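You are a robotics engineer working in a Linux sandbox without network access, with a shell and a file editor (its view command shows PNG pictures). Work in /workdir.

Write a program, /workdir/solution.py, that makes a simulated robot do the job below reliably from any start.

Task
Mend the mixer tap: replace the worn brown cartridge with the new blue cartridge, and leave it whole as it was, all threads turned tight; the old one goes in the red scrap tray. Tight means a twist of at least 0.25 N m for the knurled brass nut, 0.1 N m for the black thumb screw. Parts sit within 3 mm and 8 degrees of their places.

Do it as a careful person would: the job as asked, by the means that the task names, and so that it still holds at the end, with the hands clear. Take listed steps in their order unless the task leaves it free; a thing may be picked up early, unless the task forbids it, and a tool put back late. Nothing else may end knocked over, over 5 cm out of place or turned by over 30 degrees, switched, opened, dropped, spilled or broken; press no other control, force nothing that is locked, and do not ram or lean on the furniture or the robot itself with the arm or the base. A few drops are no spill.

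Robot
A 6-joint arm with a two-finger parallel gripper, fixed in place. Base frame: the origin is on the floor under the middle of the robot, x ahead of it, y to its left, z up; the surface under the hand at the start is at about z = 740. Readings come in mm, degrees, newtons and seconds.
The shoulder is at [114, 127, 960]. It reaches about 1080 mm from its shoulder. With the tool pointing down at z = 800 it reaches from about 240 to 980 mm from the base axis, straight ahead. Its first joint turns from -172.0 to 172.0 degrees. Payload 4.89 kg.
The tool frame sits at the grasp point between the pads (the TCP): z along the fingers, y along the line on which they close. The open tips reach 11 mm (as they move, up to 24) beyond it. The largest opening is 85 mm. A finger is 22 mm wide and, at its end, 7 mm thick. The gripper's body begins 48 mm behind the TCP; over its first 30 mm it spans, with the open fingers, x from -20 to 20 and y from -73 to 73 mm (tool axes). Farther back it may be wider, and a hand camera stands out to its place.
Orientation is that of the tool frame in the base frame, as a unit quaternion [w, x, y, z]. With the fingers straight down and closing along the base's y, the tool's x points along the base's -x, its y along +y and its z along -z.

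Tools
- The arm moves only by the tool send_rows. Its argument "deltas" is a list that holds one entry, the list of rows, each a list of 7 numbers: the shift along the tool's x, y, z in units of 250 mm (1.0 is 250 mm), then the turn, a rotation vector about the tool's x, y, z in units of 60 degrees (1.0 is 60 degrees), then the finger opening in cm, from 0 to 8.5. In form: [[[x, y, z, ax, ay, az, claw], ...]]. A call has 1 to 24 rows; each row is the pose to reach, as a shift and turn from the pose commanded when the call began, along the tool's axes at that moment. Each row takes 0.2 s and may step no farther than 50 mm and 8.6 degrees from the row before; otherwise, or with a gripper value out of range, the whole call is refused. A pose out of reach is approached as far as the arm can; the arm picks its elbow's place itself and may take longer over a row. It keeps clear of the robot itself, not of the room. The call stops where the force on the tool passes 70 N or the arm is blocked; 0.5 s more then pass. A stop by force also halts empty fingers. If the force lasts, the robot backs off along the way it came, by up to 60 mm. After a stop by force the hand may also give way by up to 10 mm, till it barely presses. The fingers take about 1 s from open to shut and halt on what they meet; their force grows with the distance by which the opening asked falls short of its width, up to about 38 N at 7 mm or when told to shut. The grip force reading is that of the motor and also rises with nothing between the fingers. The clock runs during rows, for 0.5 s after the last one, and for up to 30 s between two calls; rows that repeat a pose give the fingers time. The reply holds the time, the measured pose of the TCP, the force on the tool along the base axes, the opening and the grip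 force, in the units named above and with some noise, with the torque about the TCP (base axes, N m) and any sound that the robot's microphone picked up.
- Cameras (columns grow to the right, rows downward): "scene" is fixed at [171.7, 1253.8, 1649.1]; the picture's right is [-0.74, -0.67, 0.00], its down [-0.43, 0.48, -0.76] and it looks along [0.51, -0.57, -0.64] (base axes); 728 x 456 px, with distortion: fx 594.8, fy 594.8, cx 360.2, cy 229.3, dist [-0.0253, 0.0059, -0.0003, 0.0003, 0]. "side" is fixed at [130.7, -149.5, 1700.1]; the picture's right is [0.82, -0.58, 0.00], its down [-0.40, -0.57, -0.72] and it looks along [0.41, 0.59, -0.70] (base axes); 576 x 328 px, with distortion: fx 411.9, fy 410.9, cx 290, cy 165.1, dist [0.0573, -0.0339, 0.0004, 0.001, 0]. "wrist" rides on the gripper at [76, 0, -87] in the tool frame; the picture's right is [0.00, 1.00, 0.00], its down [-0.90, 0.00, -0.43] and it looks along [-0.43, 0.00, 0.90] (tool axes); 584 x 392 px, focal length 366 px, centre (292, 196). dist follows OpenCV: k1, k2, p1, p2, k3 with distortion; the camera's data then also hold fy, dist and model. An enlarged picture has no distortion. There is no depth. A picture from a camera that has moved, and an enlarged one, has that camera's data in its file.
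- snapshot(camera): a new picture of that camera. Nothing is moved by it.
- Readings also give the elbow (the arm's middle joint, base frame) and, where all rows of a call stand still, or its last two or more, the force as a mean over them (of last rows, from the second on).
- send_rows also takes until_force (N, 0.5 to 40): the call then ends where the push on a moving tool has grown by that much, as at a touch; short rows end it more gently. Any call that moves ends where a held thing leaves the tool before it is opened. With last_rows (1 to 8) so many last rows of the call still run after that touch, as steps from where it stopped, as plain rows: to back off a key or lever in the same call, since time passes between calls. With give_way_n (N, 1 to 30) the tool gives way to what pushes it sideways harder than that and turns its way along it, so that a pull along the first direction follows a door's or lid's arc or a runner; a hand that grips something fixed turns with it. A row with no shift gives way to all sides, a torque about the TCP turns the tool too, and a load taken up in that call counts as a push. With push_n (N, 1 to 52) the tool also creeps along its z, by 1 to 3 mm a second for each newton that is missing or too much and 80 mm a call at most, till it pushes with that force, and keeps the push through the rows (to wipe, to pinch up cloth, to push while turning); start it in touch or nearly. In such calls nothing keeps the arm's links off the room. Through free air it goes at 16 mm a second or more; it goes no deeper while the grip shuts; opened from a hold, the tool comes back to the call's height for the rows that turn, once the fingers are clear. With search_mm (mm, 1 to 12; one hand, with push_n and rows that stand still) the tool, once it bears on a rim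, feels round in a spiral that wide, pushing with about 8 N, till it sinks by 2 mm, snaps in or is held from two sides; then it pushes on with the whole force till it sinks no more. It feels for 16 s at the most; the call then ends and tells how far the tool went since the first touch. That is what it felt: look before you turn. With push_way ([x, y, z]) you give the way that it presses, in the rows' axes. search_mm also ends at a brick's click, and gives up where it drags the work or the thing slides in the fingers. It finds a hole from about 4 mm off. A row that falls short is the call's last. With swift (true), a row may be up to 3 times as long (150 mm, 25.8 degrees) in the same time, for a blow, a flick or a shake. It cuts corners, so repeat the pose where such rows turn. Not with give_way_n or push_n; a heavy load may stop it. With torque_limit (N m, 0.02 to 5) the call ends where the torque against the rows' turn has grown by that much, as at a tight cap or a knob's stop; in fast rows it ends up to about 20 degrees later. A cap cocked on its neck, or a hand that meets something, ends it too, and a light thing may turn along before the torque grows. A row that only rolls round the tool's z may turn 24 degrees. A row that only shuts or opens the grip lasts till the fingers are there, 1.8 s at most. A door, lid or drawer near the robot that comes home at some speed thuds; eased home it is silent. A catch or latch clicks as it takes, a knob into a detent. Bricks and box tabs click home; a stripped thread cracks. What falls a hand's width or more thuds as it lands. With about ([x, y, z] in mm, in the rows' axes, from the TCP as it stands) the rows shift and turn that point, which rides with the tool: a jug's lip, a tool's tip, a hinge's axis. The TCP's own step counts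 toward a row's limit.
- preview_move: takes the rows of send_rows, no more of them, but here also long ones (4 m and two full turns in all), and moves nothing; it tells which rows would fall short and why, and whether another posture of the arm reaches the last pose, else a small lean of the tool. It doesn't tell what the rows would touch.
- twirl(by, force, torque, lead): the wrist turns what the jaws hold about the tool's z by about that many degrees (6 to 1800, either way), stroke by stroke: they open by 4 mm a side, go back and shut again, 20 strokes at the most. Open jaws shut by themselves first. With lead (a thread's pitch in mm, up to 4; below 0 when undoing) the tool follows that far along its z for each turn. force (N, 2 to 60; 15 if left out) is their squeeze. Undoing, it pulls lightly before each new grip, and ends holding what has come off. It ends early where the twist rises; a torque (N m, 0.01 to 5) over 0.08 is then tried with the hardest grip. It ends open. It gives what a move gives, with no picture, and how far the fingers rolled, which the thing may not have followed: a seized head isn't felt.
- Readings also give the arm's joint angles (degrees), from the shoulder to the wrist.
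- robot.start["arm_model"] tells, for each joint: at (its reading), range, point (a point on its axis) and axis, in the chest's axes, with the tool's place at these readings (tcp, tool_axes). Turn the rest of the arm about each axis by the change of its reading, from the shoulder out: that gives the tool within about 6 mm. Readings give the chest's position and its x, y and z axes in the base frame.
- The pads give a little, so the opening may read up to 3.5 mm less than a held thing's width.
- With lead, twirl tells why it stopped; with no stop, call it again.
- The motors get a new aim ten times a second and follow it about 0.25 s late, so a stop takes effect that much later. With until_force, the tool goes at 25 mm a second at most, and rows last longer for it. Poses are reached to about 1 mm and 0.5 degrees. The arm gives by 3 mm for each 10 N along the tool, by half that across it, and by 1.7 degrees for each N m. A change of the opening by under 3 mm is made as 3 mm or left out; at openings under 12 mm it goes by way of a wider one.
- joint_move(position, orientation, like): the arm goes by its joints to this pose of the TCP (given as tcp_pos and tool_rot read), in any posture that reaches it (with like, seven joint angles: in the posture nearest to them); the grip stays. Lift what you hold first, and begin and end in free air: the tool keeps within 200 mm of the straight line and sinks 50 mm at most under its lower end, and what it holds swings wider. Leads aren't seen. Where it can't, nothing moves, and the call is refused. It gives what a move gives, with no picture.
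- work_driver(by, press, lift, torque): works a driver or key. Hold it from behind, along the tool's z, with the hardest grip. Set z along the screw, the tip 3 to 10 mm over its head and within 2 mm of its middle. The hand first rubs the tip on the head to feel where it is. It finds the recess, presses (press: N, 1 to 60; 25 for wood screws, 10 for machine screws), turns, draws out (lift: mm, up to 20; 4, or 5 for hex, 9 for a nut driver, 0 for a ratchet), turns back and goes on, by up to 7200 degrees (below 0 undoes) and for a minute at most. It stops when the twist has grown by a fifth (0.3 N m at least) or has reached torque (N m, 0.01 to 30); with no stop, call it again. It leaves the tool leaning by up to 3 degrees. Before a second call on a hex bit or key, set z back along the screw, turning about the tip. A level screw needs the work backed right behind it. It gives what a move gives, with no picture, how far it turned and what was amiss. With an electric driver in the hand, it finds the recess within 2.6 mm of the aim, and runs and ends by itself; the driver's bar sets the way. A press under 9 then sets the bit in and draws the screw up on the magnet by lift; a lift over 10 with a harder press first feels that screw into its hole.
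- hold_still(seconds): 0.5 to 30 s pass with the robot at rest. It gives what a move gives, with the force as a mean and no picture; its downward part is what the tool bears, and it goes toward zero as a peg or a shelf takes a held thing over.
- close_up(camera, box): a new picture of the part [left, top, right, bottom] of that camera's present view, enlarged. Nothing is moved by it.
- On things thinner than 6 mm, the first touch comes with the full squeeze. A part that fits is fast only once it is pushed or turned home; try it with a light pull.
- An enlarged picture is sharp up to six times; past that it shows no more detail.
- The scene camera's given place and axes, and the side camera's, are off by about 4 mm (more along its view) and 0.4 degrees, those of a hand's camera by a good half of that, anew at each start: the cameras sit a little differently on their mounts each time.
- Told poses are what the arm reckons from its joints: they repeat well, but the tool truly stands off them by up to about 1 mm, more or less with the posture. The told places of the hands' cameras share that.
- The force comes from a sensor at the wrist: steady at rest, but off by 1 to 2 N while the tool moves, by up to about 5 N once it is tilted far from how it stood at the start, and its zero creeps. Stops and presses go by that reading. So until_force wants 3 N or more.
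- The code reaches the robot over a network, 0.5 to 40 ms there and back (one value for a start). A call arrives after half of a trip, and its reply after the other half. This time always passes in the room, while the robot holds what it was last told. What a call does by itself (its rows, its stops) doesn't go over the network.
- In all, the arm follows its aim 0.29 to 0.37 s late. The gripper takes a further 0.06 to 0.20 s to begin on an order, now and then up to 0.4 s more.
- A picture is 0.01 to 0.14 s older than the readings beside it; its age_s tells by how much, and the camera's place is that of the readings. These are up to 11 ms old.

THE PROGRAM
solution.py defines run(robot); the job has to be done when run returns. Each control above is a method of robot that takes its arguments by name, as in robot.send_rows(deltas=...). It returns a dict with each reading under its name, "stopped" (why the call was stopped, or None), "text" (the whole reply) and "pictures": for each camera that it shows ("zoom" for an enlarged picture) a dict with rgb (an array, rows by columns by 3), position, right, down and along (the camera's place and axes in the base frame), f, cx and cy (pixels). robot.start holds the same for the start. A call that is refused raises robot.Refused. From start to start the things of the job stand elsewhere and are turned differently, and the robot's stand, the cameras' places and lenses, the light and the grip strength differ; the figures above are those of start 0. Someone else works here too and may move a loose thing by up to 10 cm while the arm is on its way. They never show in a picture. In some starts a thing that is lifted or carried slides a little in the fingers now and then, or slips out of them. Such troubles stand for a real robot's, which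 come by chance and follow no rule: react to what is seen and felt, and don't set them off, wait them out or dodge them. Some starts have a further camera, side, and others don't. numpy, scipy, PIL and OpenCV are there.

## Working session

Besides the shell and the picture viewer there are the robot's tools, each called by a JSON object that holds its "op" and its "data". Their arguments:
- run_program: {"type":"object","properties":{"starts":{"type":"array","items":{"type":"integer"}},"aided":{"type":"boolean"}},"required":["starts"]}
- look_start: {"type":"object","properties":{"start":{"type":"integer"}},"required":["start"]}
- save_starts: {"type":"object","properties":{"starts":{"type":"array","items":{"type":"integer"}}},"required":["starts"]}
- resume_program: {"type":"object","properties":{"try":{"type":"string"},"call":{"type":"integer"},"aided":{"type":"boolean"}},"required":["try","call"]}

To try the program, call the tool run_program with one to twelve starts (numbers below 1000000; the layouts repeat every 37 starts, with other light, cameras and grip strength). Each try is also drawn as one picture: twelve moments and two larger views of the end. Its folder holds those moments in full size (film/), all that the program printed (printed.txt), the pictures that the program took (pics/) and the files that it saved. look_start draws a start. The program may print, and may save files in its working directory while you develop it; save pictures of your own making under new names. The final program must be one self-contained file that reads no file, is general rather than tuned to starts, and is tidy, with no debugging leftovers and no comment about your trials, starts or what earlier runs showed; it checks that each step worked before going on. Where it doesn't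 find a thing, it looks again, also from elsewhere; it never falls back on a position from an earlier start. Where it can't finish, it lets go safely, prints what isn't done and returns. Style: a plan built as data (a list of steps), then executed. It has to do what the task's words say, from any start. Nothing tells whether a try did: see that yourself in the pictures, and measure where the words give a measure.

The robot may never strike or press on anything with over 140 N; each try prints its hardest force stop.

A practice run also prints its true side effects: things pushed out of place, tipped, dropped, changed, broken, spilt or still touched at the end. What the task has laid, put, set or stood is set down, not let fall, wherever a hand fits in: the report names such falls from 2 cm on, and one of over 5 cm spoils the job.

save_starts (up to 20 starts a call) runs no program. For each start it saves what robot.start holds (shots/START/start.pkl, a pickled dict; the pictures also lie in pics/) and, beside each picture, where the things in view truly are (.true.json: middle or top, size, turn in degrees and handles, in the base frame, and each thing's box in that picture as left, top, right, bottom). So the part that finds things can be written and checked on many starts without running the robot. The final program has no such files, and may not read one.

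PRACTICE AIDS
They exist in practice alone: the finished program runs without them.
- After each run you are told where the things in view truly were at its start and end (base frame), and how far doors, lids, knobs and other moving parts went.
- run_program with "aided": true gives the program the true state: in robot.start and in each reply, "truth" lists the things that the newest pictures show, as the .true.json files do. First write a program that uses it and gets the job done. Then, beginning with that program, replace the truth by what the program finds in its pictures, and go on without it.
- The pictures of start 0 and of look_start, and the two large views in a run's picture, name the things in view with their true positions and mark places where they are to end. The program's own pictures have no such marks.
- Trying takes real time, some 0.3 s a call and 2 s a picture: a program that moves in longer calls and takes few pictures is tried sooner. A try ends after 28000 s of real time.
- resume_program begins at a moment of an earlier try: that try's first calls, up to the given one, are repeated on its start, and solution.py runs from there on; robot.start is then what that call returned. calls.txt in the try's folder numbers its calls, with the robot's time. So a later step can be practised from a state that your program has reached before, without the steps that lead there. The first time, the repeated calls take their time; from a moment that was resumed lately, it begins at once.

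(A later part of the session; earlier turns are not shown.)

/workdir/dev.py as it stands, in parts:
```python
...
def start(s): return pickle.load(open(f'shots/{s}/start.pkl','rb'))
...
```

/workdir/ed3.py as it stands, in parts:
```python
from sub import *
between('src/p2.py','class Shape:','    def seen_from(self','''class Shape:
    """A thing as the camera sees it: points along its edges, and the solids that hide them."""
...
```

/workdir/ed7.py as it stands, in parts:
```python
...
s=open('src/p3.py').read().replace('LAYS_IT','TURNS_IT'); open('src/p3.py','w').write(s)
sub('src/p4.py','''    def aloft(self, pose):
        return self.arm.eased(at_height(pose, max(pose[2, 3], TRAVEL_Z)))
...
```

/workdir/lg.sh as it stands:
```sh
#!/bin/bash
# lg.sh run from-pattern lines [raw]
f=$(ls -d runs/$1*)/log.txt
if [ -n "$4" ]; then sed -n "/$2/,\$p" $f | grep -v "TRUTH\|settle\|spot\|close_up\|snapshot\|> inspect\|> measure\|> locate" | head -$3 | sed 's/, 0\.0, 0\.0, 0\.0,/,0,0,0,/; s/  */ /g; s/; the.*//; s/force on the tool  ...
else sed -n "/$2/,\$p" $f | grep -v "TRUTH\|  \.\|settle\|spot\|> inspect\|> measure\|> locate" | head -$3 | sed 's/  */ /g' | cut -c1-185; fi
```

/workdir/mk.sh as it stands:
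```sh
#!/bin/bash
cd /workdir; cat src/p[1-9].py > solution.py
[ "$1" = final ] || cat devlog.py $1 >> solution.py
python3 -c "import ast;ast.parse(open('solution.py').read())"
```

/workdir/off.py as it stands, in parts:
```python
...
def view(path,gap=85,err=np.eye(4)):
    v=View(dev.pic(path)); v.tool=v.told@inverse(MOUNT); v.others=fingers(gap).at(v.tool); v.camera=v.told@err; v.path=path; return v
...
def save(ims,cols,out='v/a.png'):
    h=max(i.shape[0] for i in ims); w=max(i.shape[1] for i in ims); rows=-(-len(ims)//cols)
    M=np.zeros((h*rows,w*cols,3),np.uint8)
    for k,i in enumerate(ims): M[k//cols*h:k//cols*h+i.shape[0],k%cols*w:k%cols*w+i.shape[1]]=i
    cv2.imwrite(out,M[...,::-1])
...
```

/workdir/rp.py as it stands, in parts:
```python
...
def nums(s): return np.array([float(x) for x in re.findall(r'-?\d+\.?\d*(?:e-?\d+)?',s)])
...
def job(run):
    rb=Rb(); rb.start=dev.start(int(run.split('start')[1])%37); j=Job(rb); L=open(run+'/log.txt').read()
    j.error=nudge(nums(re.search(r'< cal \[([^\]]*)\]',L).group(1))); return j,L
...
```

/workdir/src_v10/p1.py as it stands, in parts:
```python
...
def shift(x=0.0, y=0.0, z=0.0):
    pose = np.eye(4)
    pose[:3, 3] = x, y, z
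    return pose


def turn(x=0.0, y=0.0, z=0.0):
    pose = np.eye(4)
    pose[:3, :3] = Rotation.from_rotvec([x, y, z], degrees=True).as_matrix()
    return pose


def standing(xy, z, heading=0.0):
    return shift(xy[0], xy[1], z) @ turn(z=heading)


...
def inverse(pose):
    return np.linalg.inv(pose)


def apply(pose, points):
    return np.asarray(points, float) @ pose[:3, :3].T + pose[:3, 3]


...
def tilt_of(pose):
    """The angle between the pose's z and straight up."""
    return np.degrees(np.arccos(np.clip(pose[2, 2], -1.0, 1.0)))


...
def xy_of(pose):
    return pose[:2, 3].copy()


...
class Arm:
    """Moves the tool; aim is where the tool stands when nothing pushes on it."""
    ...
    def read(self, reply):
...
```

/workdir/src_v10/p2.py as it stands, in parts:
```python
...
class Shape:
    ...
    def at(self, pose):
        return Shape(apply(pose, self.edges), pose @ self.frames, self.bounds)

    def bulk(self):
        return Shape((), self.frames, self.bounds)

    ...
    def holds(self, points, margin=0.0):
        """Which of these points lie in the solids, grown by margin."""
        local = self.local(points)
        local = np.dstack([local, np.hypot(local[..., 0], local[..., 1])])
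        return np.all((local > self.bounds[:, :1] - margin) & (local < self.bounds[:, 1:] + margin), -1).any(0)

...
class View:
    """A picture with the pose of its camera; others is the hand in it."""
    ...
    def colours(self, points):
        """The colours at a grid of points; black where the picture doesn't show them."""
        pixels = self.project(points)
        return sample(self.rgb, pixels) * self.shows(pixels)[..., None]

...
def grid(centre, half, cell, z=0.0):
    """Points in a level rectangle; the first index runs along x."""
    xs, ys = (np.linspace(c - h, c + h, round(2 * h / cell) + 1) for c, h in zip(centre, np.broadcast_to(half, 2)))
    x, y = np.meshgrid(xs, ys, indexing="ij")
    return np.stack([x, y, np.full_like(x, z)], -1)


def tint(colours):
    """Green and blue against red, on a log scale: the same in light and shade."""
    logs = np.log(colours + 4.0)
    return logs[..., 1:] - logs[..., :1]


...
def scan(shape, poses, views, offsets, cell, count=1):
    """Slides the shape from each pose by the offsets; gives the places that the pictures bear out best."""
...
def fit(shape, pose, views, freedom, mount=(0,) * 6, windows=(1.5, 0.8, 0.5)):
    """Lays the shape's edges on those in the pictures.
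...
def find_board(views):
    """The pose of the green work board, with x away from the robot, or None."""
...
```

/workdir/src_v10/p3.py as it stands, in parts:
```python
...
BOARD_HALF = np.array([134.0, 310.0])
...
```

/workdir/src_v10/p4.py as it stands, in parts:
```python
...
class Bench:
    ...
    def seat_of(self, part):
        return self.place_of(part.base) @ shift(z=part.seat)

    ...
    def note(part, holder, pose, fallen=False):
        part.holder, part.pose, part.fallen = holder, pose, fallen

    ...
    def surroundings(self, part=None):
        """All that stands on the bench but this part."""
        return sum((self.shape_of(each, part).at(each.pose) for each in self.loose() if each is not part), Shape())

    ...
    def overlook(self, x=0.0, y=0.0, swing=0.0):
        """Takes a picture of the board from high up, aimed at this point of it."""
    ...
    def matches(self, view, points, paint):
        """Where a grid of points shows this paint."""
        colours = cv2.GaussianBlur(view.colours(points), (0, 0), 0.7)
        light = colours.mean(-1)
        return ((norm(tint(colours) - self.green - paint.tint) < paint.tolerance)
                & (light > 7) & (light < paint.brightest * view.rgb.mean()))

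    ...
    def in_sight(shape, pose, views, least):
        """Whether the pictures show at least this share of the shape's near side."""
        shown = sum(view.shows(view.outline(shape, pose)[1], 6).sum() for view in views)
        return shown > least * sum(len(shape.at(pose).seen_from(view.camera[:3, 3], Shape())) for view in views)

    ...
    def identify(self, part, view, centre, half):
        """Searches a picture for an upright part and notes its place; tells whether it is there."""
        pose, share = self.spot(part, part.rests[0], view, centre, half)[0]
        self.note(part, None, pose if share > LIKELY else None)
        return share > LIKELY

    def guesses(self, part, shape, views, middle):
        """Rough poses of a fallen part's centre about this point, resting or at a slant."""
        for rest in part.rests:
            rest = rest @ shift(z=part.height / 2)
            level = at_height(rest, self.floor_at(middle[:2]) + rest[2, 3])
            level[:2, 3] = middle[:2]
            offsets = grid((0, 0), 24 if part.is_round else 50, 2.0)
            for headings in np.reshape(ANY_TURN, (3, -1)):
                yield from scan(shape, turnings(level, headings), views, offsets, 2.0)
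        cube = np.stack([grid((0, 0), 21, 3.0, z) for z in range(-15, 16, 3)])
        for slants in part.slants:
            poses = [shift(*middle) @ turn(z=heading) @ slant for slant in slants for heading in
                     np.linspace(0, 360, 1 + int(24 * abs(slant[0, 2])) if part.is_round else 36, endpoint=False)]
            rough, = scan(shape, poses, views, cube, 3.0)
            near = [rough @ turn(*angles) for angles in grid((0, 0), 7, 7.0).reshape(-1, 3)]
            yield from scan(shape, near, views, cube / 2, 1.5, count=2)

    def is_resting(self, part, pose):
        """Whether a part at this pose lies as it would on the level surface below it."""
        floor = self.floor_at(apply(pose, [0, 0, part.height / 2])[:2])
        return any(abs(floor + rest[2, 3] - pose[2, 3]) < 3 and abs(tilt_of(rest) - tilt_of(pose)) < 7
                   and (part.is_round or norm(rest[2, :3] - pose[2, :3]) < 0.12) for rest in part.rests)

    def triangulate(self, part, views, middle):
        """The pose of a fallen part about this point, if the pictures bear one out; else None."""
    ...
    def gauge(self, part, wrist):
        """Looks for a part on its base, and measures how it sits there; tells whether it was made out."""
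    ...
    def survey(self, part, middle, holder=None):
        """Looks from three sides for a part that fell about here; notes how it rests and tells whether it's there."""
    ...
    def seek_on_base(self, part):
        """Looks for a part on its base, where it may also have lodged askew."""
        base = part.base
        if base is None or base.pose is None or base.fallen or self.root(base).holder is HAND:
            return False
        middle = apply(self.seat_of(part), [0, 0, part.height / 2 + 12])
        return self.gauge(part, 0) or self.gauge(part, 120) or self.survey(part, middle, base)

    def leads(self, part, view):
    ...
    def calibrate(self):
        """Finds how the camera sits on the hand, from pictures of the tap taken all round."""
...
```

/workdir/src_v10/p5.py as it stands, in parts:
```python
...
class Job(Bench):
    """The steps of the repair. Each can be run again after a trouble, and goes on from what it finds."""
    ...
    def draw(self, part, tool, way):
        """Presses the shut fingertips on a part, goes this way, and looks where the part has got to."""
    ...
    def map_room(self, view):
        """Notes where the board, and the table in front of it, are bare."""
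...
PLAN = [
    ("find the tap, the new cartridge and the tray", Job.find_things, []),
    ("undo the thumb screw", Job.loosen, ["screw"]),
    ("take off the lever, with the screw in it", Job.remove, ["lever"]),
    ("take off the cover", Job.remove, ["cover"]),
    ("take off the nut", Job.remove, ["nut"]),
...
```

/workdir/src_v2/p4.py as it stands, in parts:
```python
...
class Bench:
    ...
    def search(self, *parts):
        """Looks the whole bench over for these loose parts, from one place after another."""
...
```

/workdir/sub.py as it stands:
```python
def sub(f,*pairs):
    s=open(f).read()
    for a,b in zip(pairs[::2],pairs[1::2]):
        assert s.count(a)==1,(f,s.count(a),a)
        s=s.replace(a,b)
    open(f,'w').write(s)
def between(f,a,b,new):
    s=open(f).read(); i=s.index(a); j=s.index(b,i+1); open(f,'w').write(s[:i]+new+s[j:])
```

View /workdir/runs/038_start120/film.png

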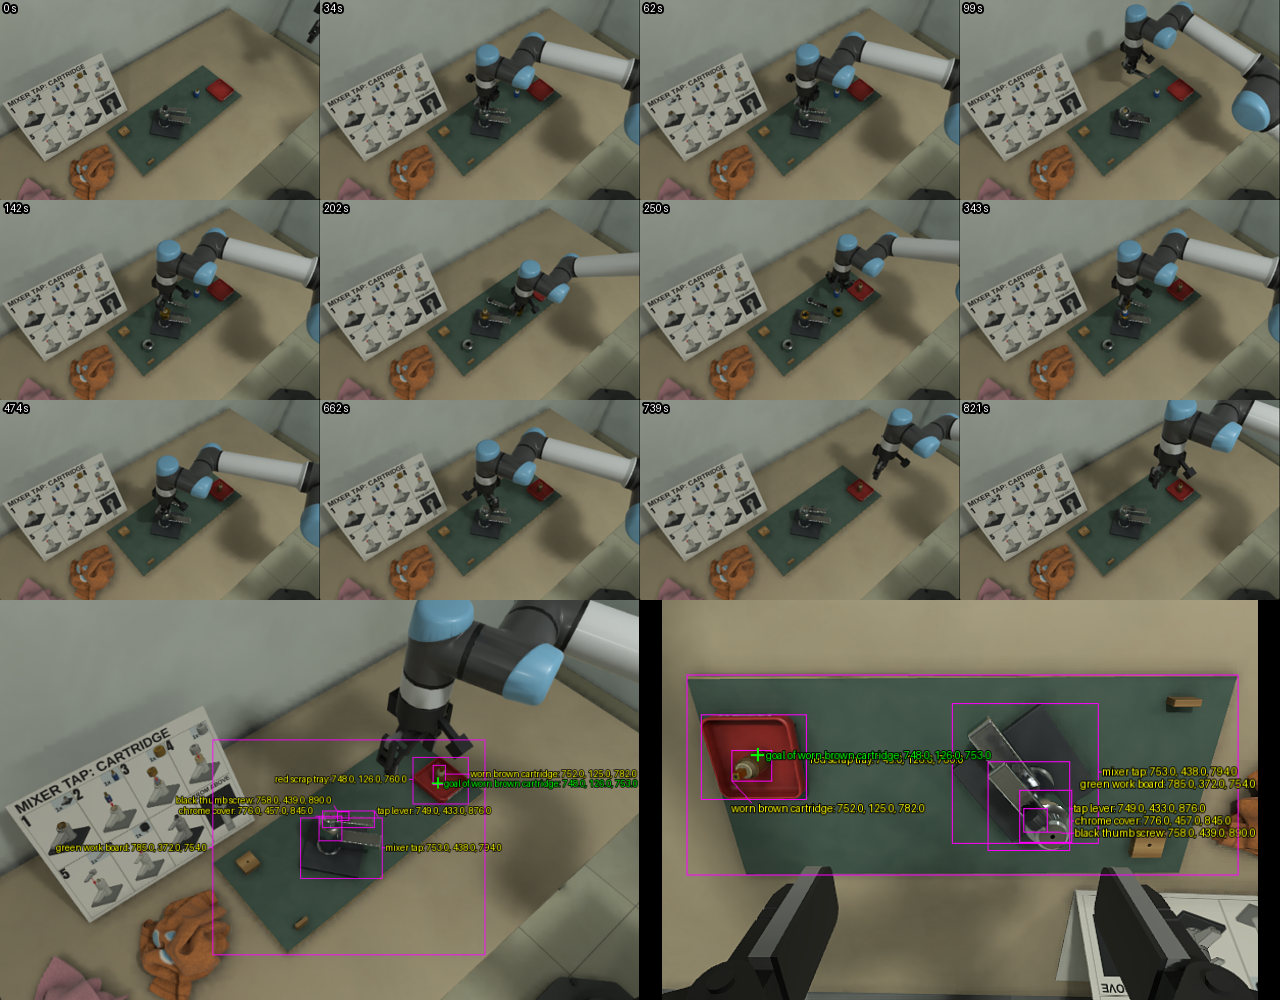

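```bash
cd /workdir && cp solution.py final_v10.py; ls runs/038_start120; grep -n "left the tool\|stopped" runs/038_start120/calls.txt | head; ls runs/038_start120/pics | grep png | tail -75 | tr '\n' ' '
```

```text
calls.txt
film
film.png
pics
printed.txt
solution.py
359_zoom.png 384_wrist.png 385_zoom.png 386_zoom.png 388_wrist.png 389_zoom.png 392_zoom.png 403_wrist.png 408_wrist.png 409_zoom.png 410_zoom.png 413_wrist.png 414_zoom.png 415_zoom.png 419_wrist.png 422_wrist.png 425_wrist.png 428_wrist.png 431_wrist.png 434_wrist.png 437_wrist.png 441_wrist.png 442_zoom.png 445_zoom.png 451_zoom.png 453_wrist.png 454_zoom.png 456_zoom.png 473_wrist.png 474_zoom.png 475_zoom.png 477_wrist.png 480_zoom.png 483_zoom.png 486_zoom.png 489_wrist.png 490_zoom.png 491_zoom.png 495_wrist.png 496_zoom.png 497_zoom.png 501_zoom.png 504_zoom.png 507_zoom.png 509_wrist.png 512_wrist.png 514_wrist.png 517_zoom.png 521_zoom.png 524_zoom.png 527_wrist.png 530_wrist.png 533_zoom.png 536_zoom.png 539_zoom.png 543_wrist.png 544_zoom.png 545_zoom.png 548_wrist.png 549_zoom.png 550_zoom.png 554_zoom.png 557_zoom.png 560_zoom.png 562_wrist.png 565_wrist.png 567_wrist.png 570_zoom.png 574_zoom.png 577_zoom.png 580_wrist.png 583_zoom.png 586_zoom.png 589_zoom.png 594_wrist.png 
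```

```bash
cd /workdir && python3 - <<'E'
import cv2,numpy as np
d='runs/038_start120/pics/'
fs='392_zoom 403_wrist 419_wrist 428_wrist 437_wrist 442_zoom 451_zoom 456_zoom 475_zoom 491_zoom 501_zoom 504_zoom'.split()
ims=[]
for f in fs:
    im=cv2.resize(cv2.imread(d+f+'.png'),(467,314)); cv2.putText(im,f,(4,16),0,.55,(0,255,255),1); ims.append(im)
cv2.imwrite('v/a.png',np.vstack([np.hstack(ims[k:k+4]) for k in (0,4,8)]))
E
```

```text
(no output)
```

View /workdir/v/a.png

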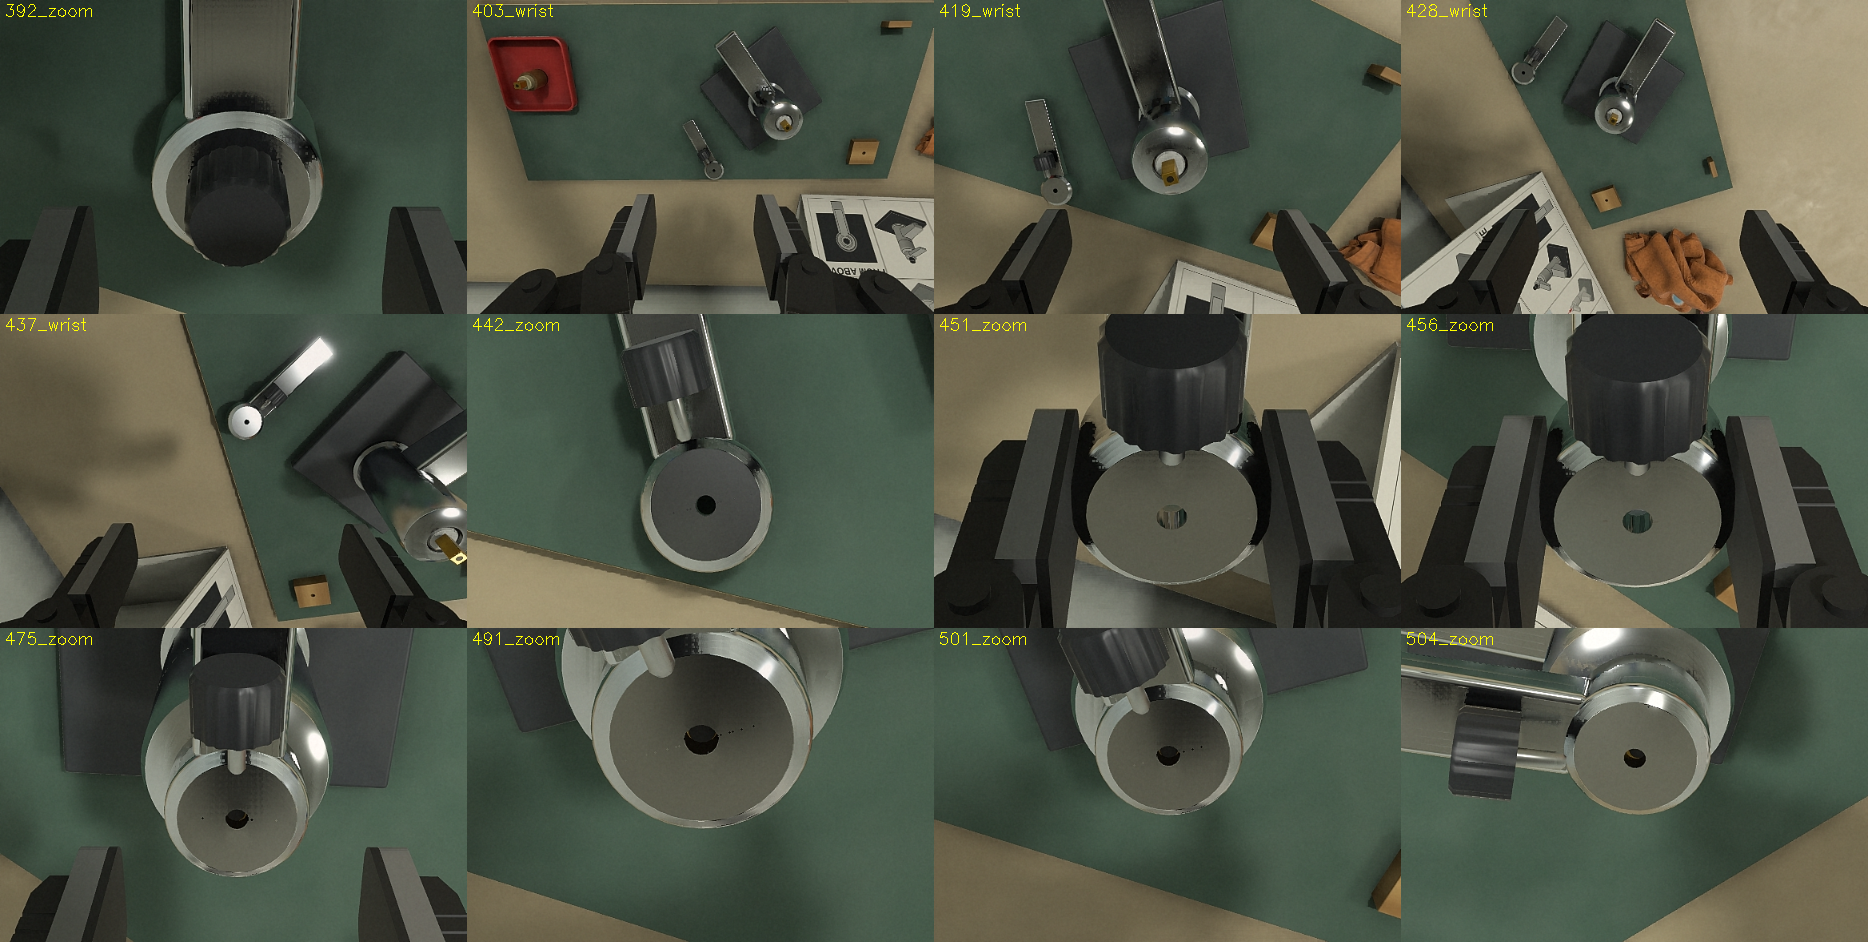

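```bash
cd /workdir && python3 - <<'E'
from sub import *
sub('src/p4.py','''        """Looks for a part on its base, where it may also have lodged askew."""
''','''        """Looks for a part on its base, where it may also have lodged askew or, if tiny, lie farther along."""
''','''        middle = apply(self.seat_of(part), [0, 0, part.height / 2 + 12])
        return self.gauge(part, 0) or self.gauge(part, 120) or self.survey(part, middle, base)
''','''        places = apply(self.seat_of(part), [(x, 0, part.height / 2 + 12) for x in (0, 30, 65)[:1 + 2 * part.is_tiny]])
        return self.gauge(part, 0) or self.gauge(part, 120) or any(self.survey(part, place, base) for place in places)
''')
E
python3 - <<'E'
import dev,json,numpy as np
d=dev.start(120%37)
keep={k:d[k] for k in ('arm_model','chest position','tcp_pos','tool_rot')}
open('/workdir/inject3.py','w').write('''

# ======== development: goes on from a state with the lever fitted and the screw astray
_KEEP=%r
_init=Job.__init__
def _init3(self,robot):
    now=robot.snapshot(camera='wrist'); base={**robot.start,**now}
    robot.start={**base,**_KEEP}; hand=Arm(robot).hand_length
    robot.start={**base,'arm_model':_KEEP['arm_model'],'chest position':_KEEP['chest position'],'pictures':{**now['pictures'],'scene':None}}
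    _init(self,robot); self.arm.hand_length=hand
    self.note(self.parts['screw'],None,None); del self.parts['old']
Job.__init__=_init3
def _find(job):
    job.board=find_board([View(job.robot.snapshot(camera='scene')['pictures']['scene'])]); view=job.overlook()
    job.green=np.median(tint(view.colours(apply(job.board,grid((0,0),BOARD_HALF-20,8)))),(0,1))
    for part in (job.tap,job.tray): job.identify(part,view,xy_of(job.board),(270,400))
    job.calibrate(); view.camera=view.told@job.error; job.map_room(view); job.parts['screw'].last=xy_of(job.tap.pose)
PLAN[:]=[('find',_find,[]),PLAN[10],PLAN[12]]
''' % json.loads(json.dumps(keep,default=lambda a:np.asarray(a).tolist())))
E
./mk.sh inject3.py; python3 undef.py; tail -4 runs/038_start120/calls.txt; sed -n 436,446p runs/038_start120/calls.txt
```

```text
undefined set()
attrs set()
unused {'run', '__add__'} set()
long []
539 817.3 s send_rows
540 818.5 s send_rows
541 821.0 s send_rows
542 821.0 s snapshot
436 641.5 s close_up
437 643.2 s send_rows
438 644.6 s send_rows
439 644.6 s close_up
440 656.3 s send_rows
441 658.1 s send_rows
442 658.1 s snapshot
443 658.4 s close_up
444 658.6 s close_up
445 660.4 s send_rows
446 661.9 s send_rows
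```

{"op": "resume_program", "data": {"try": "038_start120", "call": 441, "aided": true}}

```text
start 120: the program ran to its end; ended at 818 s after 129 calls; force stops 0; side effects: none; picture: runs/039_start120/film.png
truly, at the start (base frame, mm): mixer tap middle [753.0, 438.0, 794.0], turned -50.0 degrees; blue cartridge middle [802.0, 236.0, 778.0], turned 115.0 degrees; tap lever middle [748.0, 434.0, 879.0], turned -50.0 degrees; chrome cover middle [776.0, 457.0, 845.0], turned -50.0 degrees; black thumb screw middle [776.0, 457.0, 884.0], turned -50.0 degrees; scrap top [748.0, 126.0, 753.0], turned -88.0 degrees
truly, at the end (base frame, mm): mixer tap middle [753.0, 438.0, 794.0], turned -50.0 degrees; blue cartridge middle [776.0, 456.0, 850.0], turned -49.0 degrees; tap lever middle [749.0, 433.0, 876.0], turned -49.0 degrees; chrome cover middle [776.0, 457.0, 845.0], turned -50.0 degrees; black thumb screw middle [758.0, 439.0, 890.0], turned 138.0 degrees; worn brown cartridge middle [752.0, 125.0, 782.0], turned 0.0 degrees; scrap top [748.0, 126.0, 753.0], turned -88.0 degrees; green work board middle [785.0, 372.0, 754.0], turned -88.0 degrees; red scrap tray middle [748.0, 126.0, 760.0], turned -88.0 degrees
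Could not turn the thumb screw tight: the thumb screw is nowhere to be seen.
Could not turn the thumb screw tight: the thumb screw is nowhere to be seen.
Not done: turn the thumb screw tight; take the hand clear.
```

```bash
cd /workdir && ./lg.sh 039_start120 "< cal" 22 | cut -c1-170; ls runs/039_start120/pics | grep png | head -40 | tr '\n' ' '; cat > t25.py <<'E'
exec(open('rp.py').read())
run='runs/039_start120'; j,L=job(run)
m=re.search(r'< cal .* tap at \[([^\]]*)\] h(\S+)',L); j.tap.pose=standing(nums(m[1]),749,float(m[2]))
fs=sorted(glob.glob(run+'/pics/*.png'),key=lambda f:int(f.split('/')[-1].split('_')[0]))
calls=[int(m[1]) for m in re.finditer(r'#(\d+) +\.(?:close_up|snapshot)',L)]
P=dict(zip(calls,fs[-len(calls):])); print(len(calls),len(fs))
s=j.parts['screw']; j.note(s,None,None,True); ims=[]
for m in list(re.finditer(r'#(\d+) +triangulate (\d) \[([^\]]*)\] (.*)',L))[1:2]:
    n,c,mid=int(m[1]),int(m[2]),nums(m[3])
    vs=[view(P[k],85,j.error) for k in [k for k in sorted(P) if k<=n][-c:]]
    for v in vs: v.others=v.others+j.surroundings(s).bulk()
    centre=shift(z=s.height/2); shape=s.plain.at(inverse(centre)); R=[]
    for g in j.guesses(s,shape,vs,mid):
        pose,_,share=fit(shape,g,vs,(4,4,4,10,10,0),windows=(3,2,1.5,1,.7)); R.append((share,pose))
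    R.sort(key=lambda r:-r[0])
    for sh,p in R[:4]:
        pts=apply(p,shape.edges[:,0]); q=p@inverse(centre)
        print(round(sh,2),p[:3,3],round(tilt_of(p)),j.surroundings(s).holds(pts,-2).mean(),j.in_sight(s.plain,q,vs,.4))
    for v in vs: ims.append(draw(v,shape,R[0][1]))
save(ims,3)
E
python3 t25.py
```

```text
 673.0 #16 < cal [-1.23 -3.43 0.67 -0.11 -0.29 0.3 ] tap at [776.08 457.27 749. ] h-140.8 lean0.0 | err[0.08 0.48 0. ] -0.8 tilt0
 673.0 #16 > seek thumb screw
 673.0 #16 > gauge thumb screw
 676.9 #20 < measure True s0.71 tap at [776.18 457.01 749. ] h-140.7 lean0.0 | err[0.2 0.19 0. ] -0.7 tilt0
 676.9 #21 < gauge False s0.22 thumb screw at [776.18 457.01 873. ] h-140.7 lean0.0 rel[0. 0. 9. 0. 0. 0.] | err[18.18 18.01 -6. ] 171.3 tilt85
 676.9 #21 > gauge thumb screw
 680.3 #25 < measure True s0.72 tap at [776.1 456.89 749. ] h-140.8 lean0.0 | err[0.08 0.14 0. ] -0.8 tilt0
 680.3 #26 < gauge False s0.38 thumb screw at [776.1 456.89 873. ] h-140.8 lean0.0 rel[0. 0. 9. 0. 0. 0.] | err[18.1 17.89 -6. ] 171.2 tilt85
 680.3 #26 > survey thumb screw lever
 690.3 #36 triangulate 3 [776.08 457.27 896. ] False
 690.3 #36 < survey False s0.27 
 690.3 #36 > survey thumb screw lever
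 705.0 #46 triangulate 3 [752.85 438.29 896. ] False
 705.0 #46 < survey False s0.19 
 705.0 #46 > survey thumb screw lever
 719.9 #56 triangulate 3 [725.74 416.15 896. ] False
 719.9 #56 < survey False s0.61 
 733.0 #62 > survey thumb screw
 734.5 #63 < survey False s0.56 
 744.2 #71 ! seek the thumb screw is nowhere to be seen [('black thumb screw', [758.0, 439.0, 890.0], 138.0, 85, 71)]
 744.2 #71 > recover
 745.4 #72 > seek thumb screw
490_wrist.png 491_scene.png 493_wrist.png 496_wrist.png 497_zoom.png 500_wrist.png 501_zoom.png 504_wrist.png 505_zoom.png 508_wrist.png 509_zoom.png 510_zoom.png 513_wrist.png 514_zoom.png 515_zoom.png 519_zoom.png 522_zoom.png 525_zoom.png 530_zoom.png 533_zoom.png 536_zoom.png 540_zoom.png 543_zoom.png 546_zoom.png 549_wrist.png 552_wrist.png 557_wrist.png 560_wrist.png 562_wrist.png 565_wrist.png 566_zoom.png 567_zoom.png 570_wrist.png 571_zoom.png 572_zoom.png 576_zoom.png 579_zoom.png 582_zoom.png 586_zoom.png 590_zoom.png 50 50
0.61 [779.27 417.1  764.79] 89 0.23076923076923078 False
0.5 [783.46 461.15 876.28] 129 0.23076923076923078 True
0.45 [785.37 459.95 876.89] 122 0.22115384615384615 True
0.41 [783.58 461.88 876.35] 45 0.19230769230769232 True
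```

View /workdir/v/a.png

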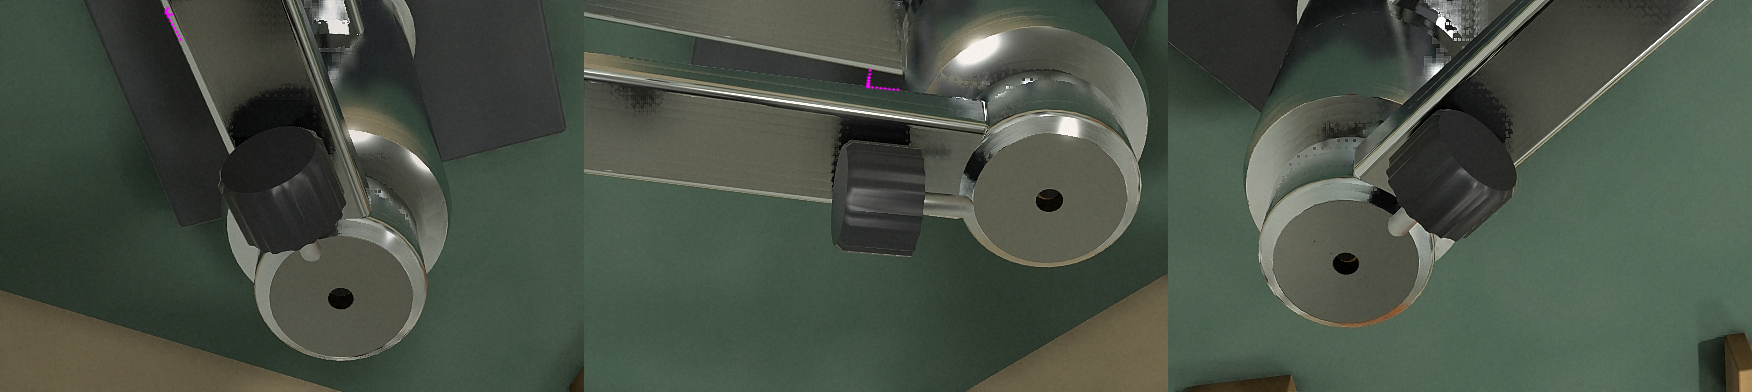

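```bash
cd /workdir && cat >> t25.py <<'E'
g=shift(758,439,890)@turn(z=-135)@turn(y=85)
pose,_,share=fit(shape,g,vs,(4,4,4,10,10,0),windows=(3,2,1.5,1,.7)); print('true',share,pose[:3,3],tilt_of(pose),j.surroundings(s).holds(apply(pose,shape.edges[:,0]),-2).mean())
j.green=np.array([0.2,0.1])
for cell in (3.0,2.0,1.5):
    t=time.time()
    cube=np.concatenate([grid((0,0),21,cell,z).reshape(-1,3) for z in np.arange(-15,16,cell)])
    for free in (0,1):
        c=cube[~j.surroundings(s).holds(cube+mid,5)] if free else cube
        slants=s.slants[1]
        poses=[shift(*mid)@turn(z=h)@sl for sl in slants for h in np.linspace(0,360,1+int(24*abs(sl[0,2])),endpoint=False)]
        rough,=scan(shape,poses,vs,c,cell); print(cell,free,rough[:3,3],rough[:3,2],round(time.time()-t,1))
E
python3 t25.py | tail -7
```

```text
true 0.7571428571428571 [757.4  439.43 889.63] 84.04960648704812 0.0
3.0 0 [773.85 459.29 887.  ] [-0.25 -0.75  0.61] 1.2
3.0 1 [773.85 456.29 890.  ] [-0.47 -0.64  0.61] 2.2
2.0 0 [773.85 459.29 887.  ] [-0.25 -0.75  0.61] 1.4
2.0 1 [773.85 457.29 889.  ] [-0.47 -0.64  0.61] 2.7
1.5 0 [755.85 438.29 884.  ] [ 0.53 -0.75  0.38] 1.6
1.5 1 [773.85 442.79 896.  ] [0.75 0.25 0.61] 3.1
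```

```bash
cd /workdir && python3 - <<'E'
from sub import *
sub('src/p4.py','''        for slants in part.slants:
''','''        places = cube.reshape(len(cube), -1, 3)
        if part.is_tiny:
            places = places[np.all([self.matches(view, middle + places, part.paint) for view in views], 0)]
        for slants in part.slants if len(places) else []:
''','''            rough, = scan(shape, poses, views, cube, 3.0)
''','''            rough, = scan(shape, poses, views, places, 3.0)
''')
s=open('t25.py').read(); s=s[:s.index("g=shift(758")]
s=s.replace("s=j.parts['screw']","j.board=find_board([View(dev.pic(run+'/pics/491_scene.png'))]); v=view(run+'/pics/493_wrist.png'); j.green=np.median(tint(v.colours(apply(j.board, grid((0, 0), BOARD_HALF - 20, 8)))), (0, 1))\ns=j.parts['screw']")
open('t25.py','w').write(s+"print(j.triangulate(s,vs,mid))\n")
E
python3 t25.py
```

```text
50 50
0.61 [779.27 417.1  764.79] 89 0.23076923076923078 False
0.48 [755.   437.55 890.16] 140 0.019230769230769232 True
0.45 [753.57 436.23 885.02] 14 0.0 True
0.44 [752.27 438.61 873.67] 12 0.0 True
None
```

```bash
cd /workdir && cat >> t25.py <<'E'
for cell in (3.0,2.0,1.5):
  for groups in (1,3):
    t=time.time(); R=[]
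    cube=np.stack([grid((0,0),21,cell,z).reshape(-1,3) for z in np.arange(-15,16,cell)])
    c=cube[np.all([j.matches(v,mid+cube,s.paint) for v in vs],0)]
    for slants in s.slants:
      for H in np.reshape(np.arange(0,360,15),(groups,-1)):
        poses=[shift(*mid)@turn(z=h)@sl for sl in slants for h in H]
        rough,=scan(shape,poses,vs,c,cell)
        near=[rough@turn(*a) for a in grid((0,0),7,7.0).reshape(-1,3)]
        for g in scan(shape,near,vs,np.stack([grid((0,0),4,1.0,z) for z in range(-4,5)]),1.0):
            pose,_,share=fit(shape,g,vs,(4,4,4,10,10,0),windows=(3,2,1.5,1,.7)); R.append((round(share,2),pose[:3,3].round(),round(tilt_of(pose))))
    print(cell,groups,len(c),sorted(R,key=lambda r:-r[0])[:2],round(time.time()-t,1))
E
python3 t25.py | tail -6 | sed 's/np.float64//g; s/array//g'
```

```text
3.0 1 182 [((0.49), ([758., 438., 888.]), 77), ((0.43), ([755., 437., 890.]), 142)] 2.7
3.0 3 182 [((0.51), ([750., 433., 890.]), 90), ((0.49), ([758., 438., 888.]), 77)] 5.8
2.0 1 588 [((0.3), ([778., 461., 881.]), 40), ((0.27), ([776., 455., 887.]), 133)] 3.6
2.0 3 588 [((0.76), ([757., 439., 890.]), 84), ((0.51), ([750., 433., 890.]), 90)] 6.3
1.5 1 1355 [((0.75), ([757., 439., 890.]), 84), ((0.75), ([757., 439., 890.]), 84)] 4.1
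1.5 3 1355 [((0.75), ([757., 439., 890.]), 84), ((0.75), ([757., 439., 890.]), 84)] 8.7
```

```bash
cd /workdir && python3 - <<'E'
from sub import *
between('src/p4.py','        cube = np.stack([grid((0, 0), 21, 3.0, z)','    def is_resting','''        cell = 1.5 if part.is_tiny else 3.0
        offsets = cube(21, 15, cell)
        if part.is_tiny:
            offsets = offsets[np.all([self.matches(view, middle + offsets, part.paint) for view in views], 0)]
        for slants in part.slants if len(offsets) else []:
            poses = [shift(*middle) @ turn(z=heading) @ slant for slant in slants for heading in
                     np.linspace(0, 360, 1 + int(24 * abs(slant[0, 2])) if part.is_round else 36, endpoint=False)]
            rough, = scan(shape, poses, views, offsets, cell)
            near = [rough @ turn(*angles) for angles in grid((0, 0), 7, 7.0).reshape(-1, 3)]
            yield from scan(shape, near, views, cube(7, 5, 1.0) * cell / 2, cell / 2, count=2)

''')
sub('src/p2.py','''def tint(colours):''','''def cube(half, half_height, cell):
    """Points in a box about the origin, layer by layer."""
    heights = np.linspace(-half_height, half_height, round(2 * half_height / cell) + 1)
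    return np.stack([grid((0, 0), half, cell, z).reshape(-1, 3) for z in heights])


def tint(colours):''')
s=open('t25.py').read(); open('t25.py','w').write(s[:s.index("for cell in (3.0")])
E
python3 t25.py; ./mk.sh inject3.py; python3 undef.py
```

```text
50 50
0.76 [757.4  439.43 889.63] 84 0.0 True
0.76 [757.41 439.43 889.61] 84 0.0 True
0.76 [757.41 439.42 889.61] 84 0.0 True
0.75 [757.41 439.42 889.61] 84 0.0 True
[[  0.07  -0.67  -0.73 765.48]
 [  0.07   0.74  -0.67 446.8 ]
 [  0.99  -0.01   0.1  888.48]
 [  0.     0.     0.     1.  ]]
undefined set()
attrs set()
unused {'__add__', 'run'} set()
long []
```

{"op": "resume_program", "data": {"try": "038_start120", "call": 441, "aided": true}}

```text
start 120: the program ran to its end; ended at 882 s after 159 calls; force stops 0; side effects: none; picture: runs/040_start120/film.png
truly, at the start (base frame, mm): mixer tap middle [753.0, 438.0, 794.0], turned -50.0 degrees; blue cartridge middle [802.0, 236.0, 778.0], turned 115.0 degrees; tap lever middle [748.0, 434.0, 879.0], turned -50.0 degrees; chrome cover middle [776.0, 457.0, 845.0], turned -50.0 degrees; black thumb screw middle [776.0, 457.0, 884.0], turned -50.0 degrees; scrap top [748.0, 126.0, 753.0], turned -88.0 degrees
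truly, at the end (base frame, mm): mixer tap middle [753.0, 438.0, 794.0], turned -50.0 degrees; tap lever middle [749.0, 433.0, 879.0], turned -49.0 degrees; chrome cover middle [776.0, 457.0, 845.0], turned -50.0 degrees; black thumb screw middle [776.0, 457.0, 884.0], turned -18.0 degrees; worn brown cartridge middle [752.0, 125.0, 782.0], turned 0.0 degrees; scrap top [748.0, 126.0, 753.0], turned -88.0 degrees; green work board middle [785.0, 372.0, 754.0], turned -88.0 degrees; red scrap tray middle [748.0, 126.0, 760.0], turned -88.0 degrees
The tap is mended.
```

```bash
cd /workdir && cp -r src src_v11 && ./mk.sh final && cp solution.py final_v11.py && python3 undef.py && grep -n "truth\|open(\|_INJ\|_KEEP\|pickle\|development" solution.py; md5sum solution.py
```

```text
undefined set()
attrs set()
unused {'__add__', 'run'} set()
long []
a2e57f084e9584977398a09e698041ef  solution.py
```

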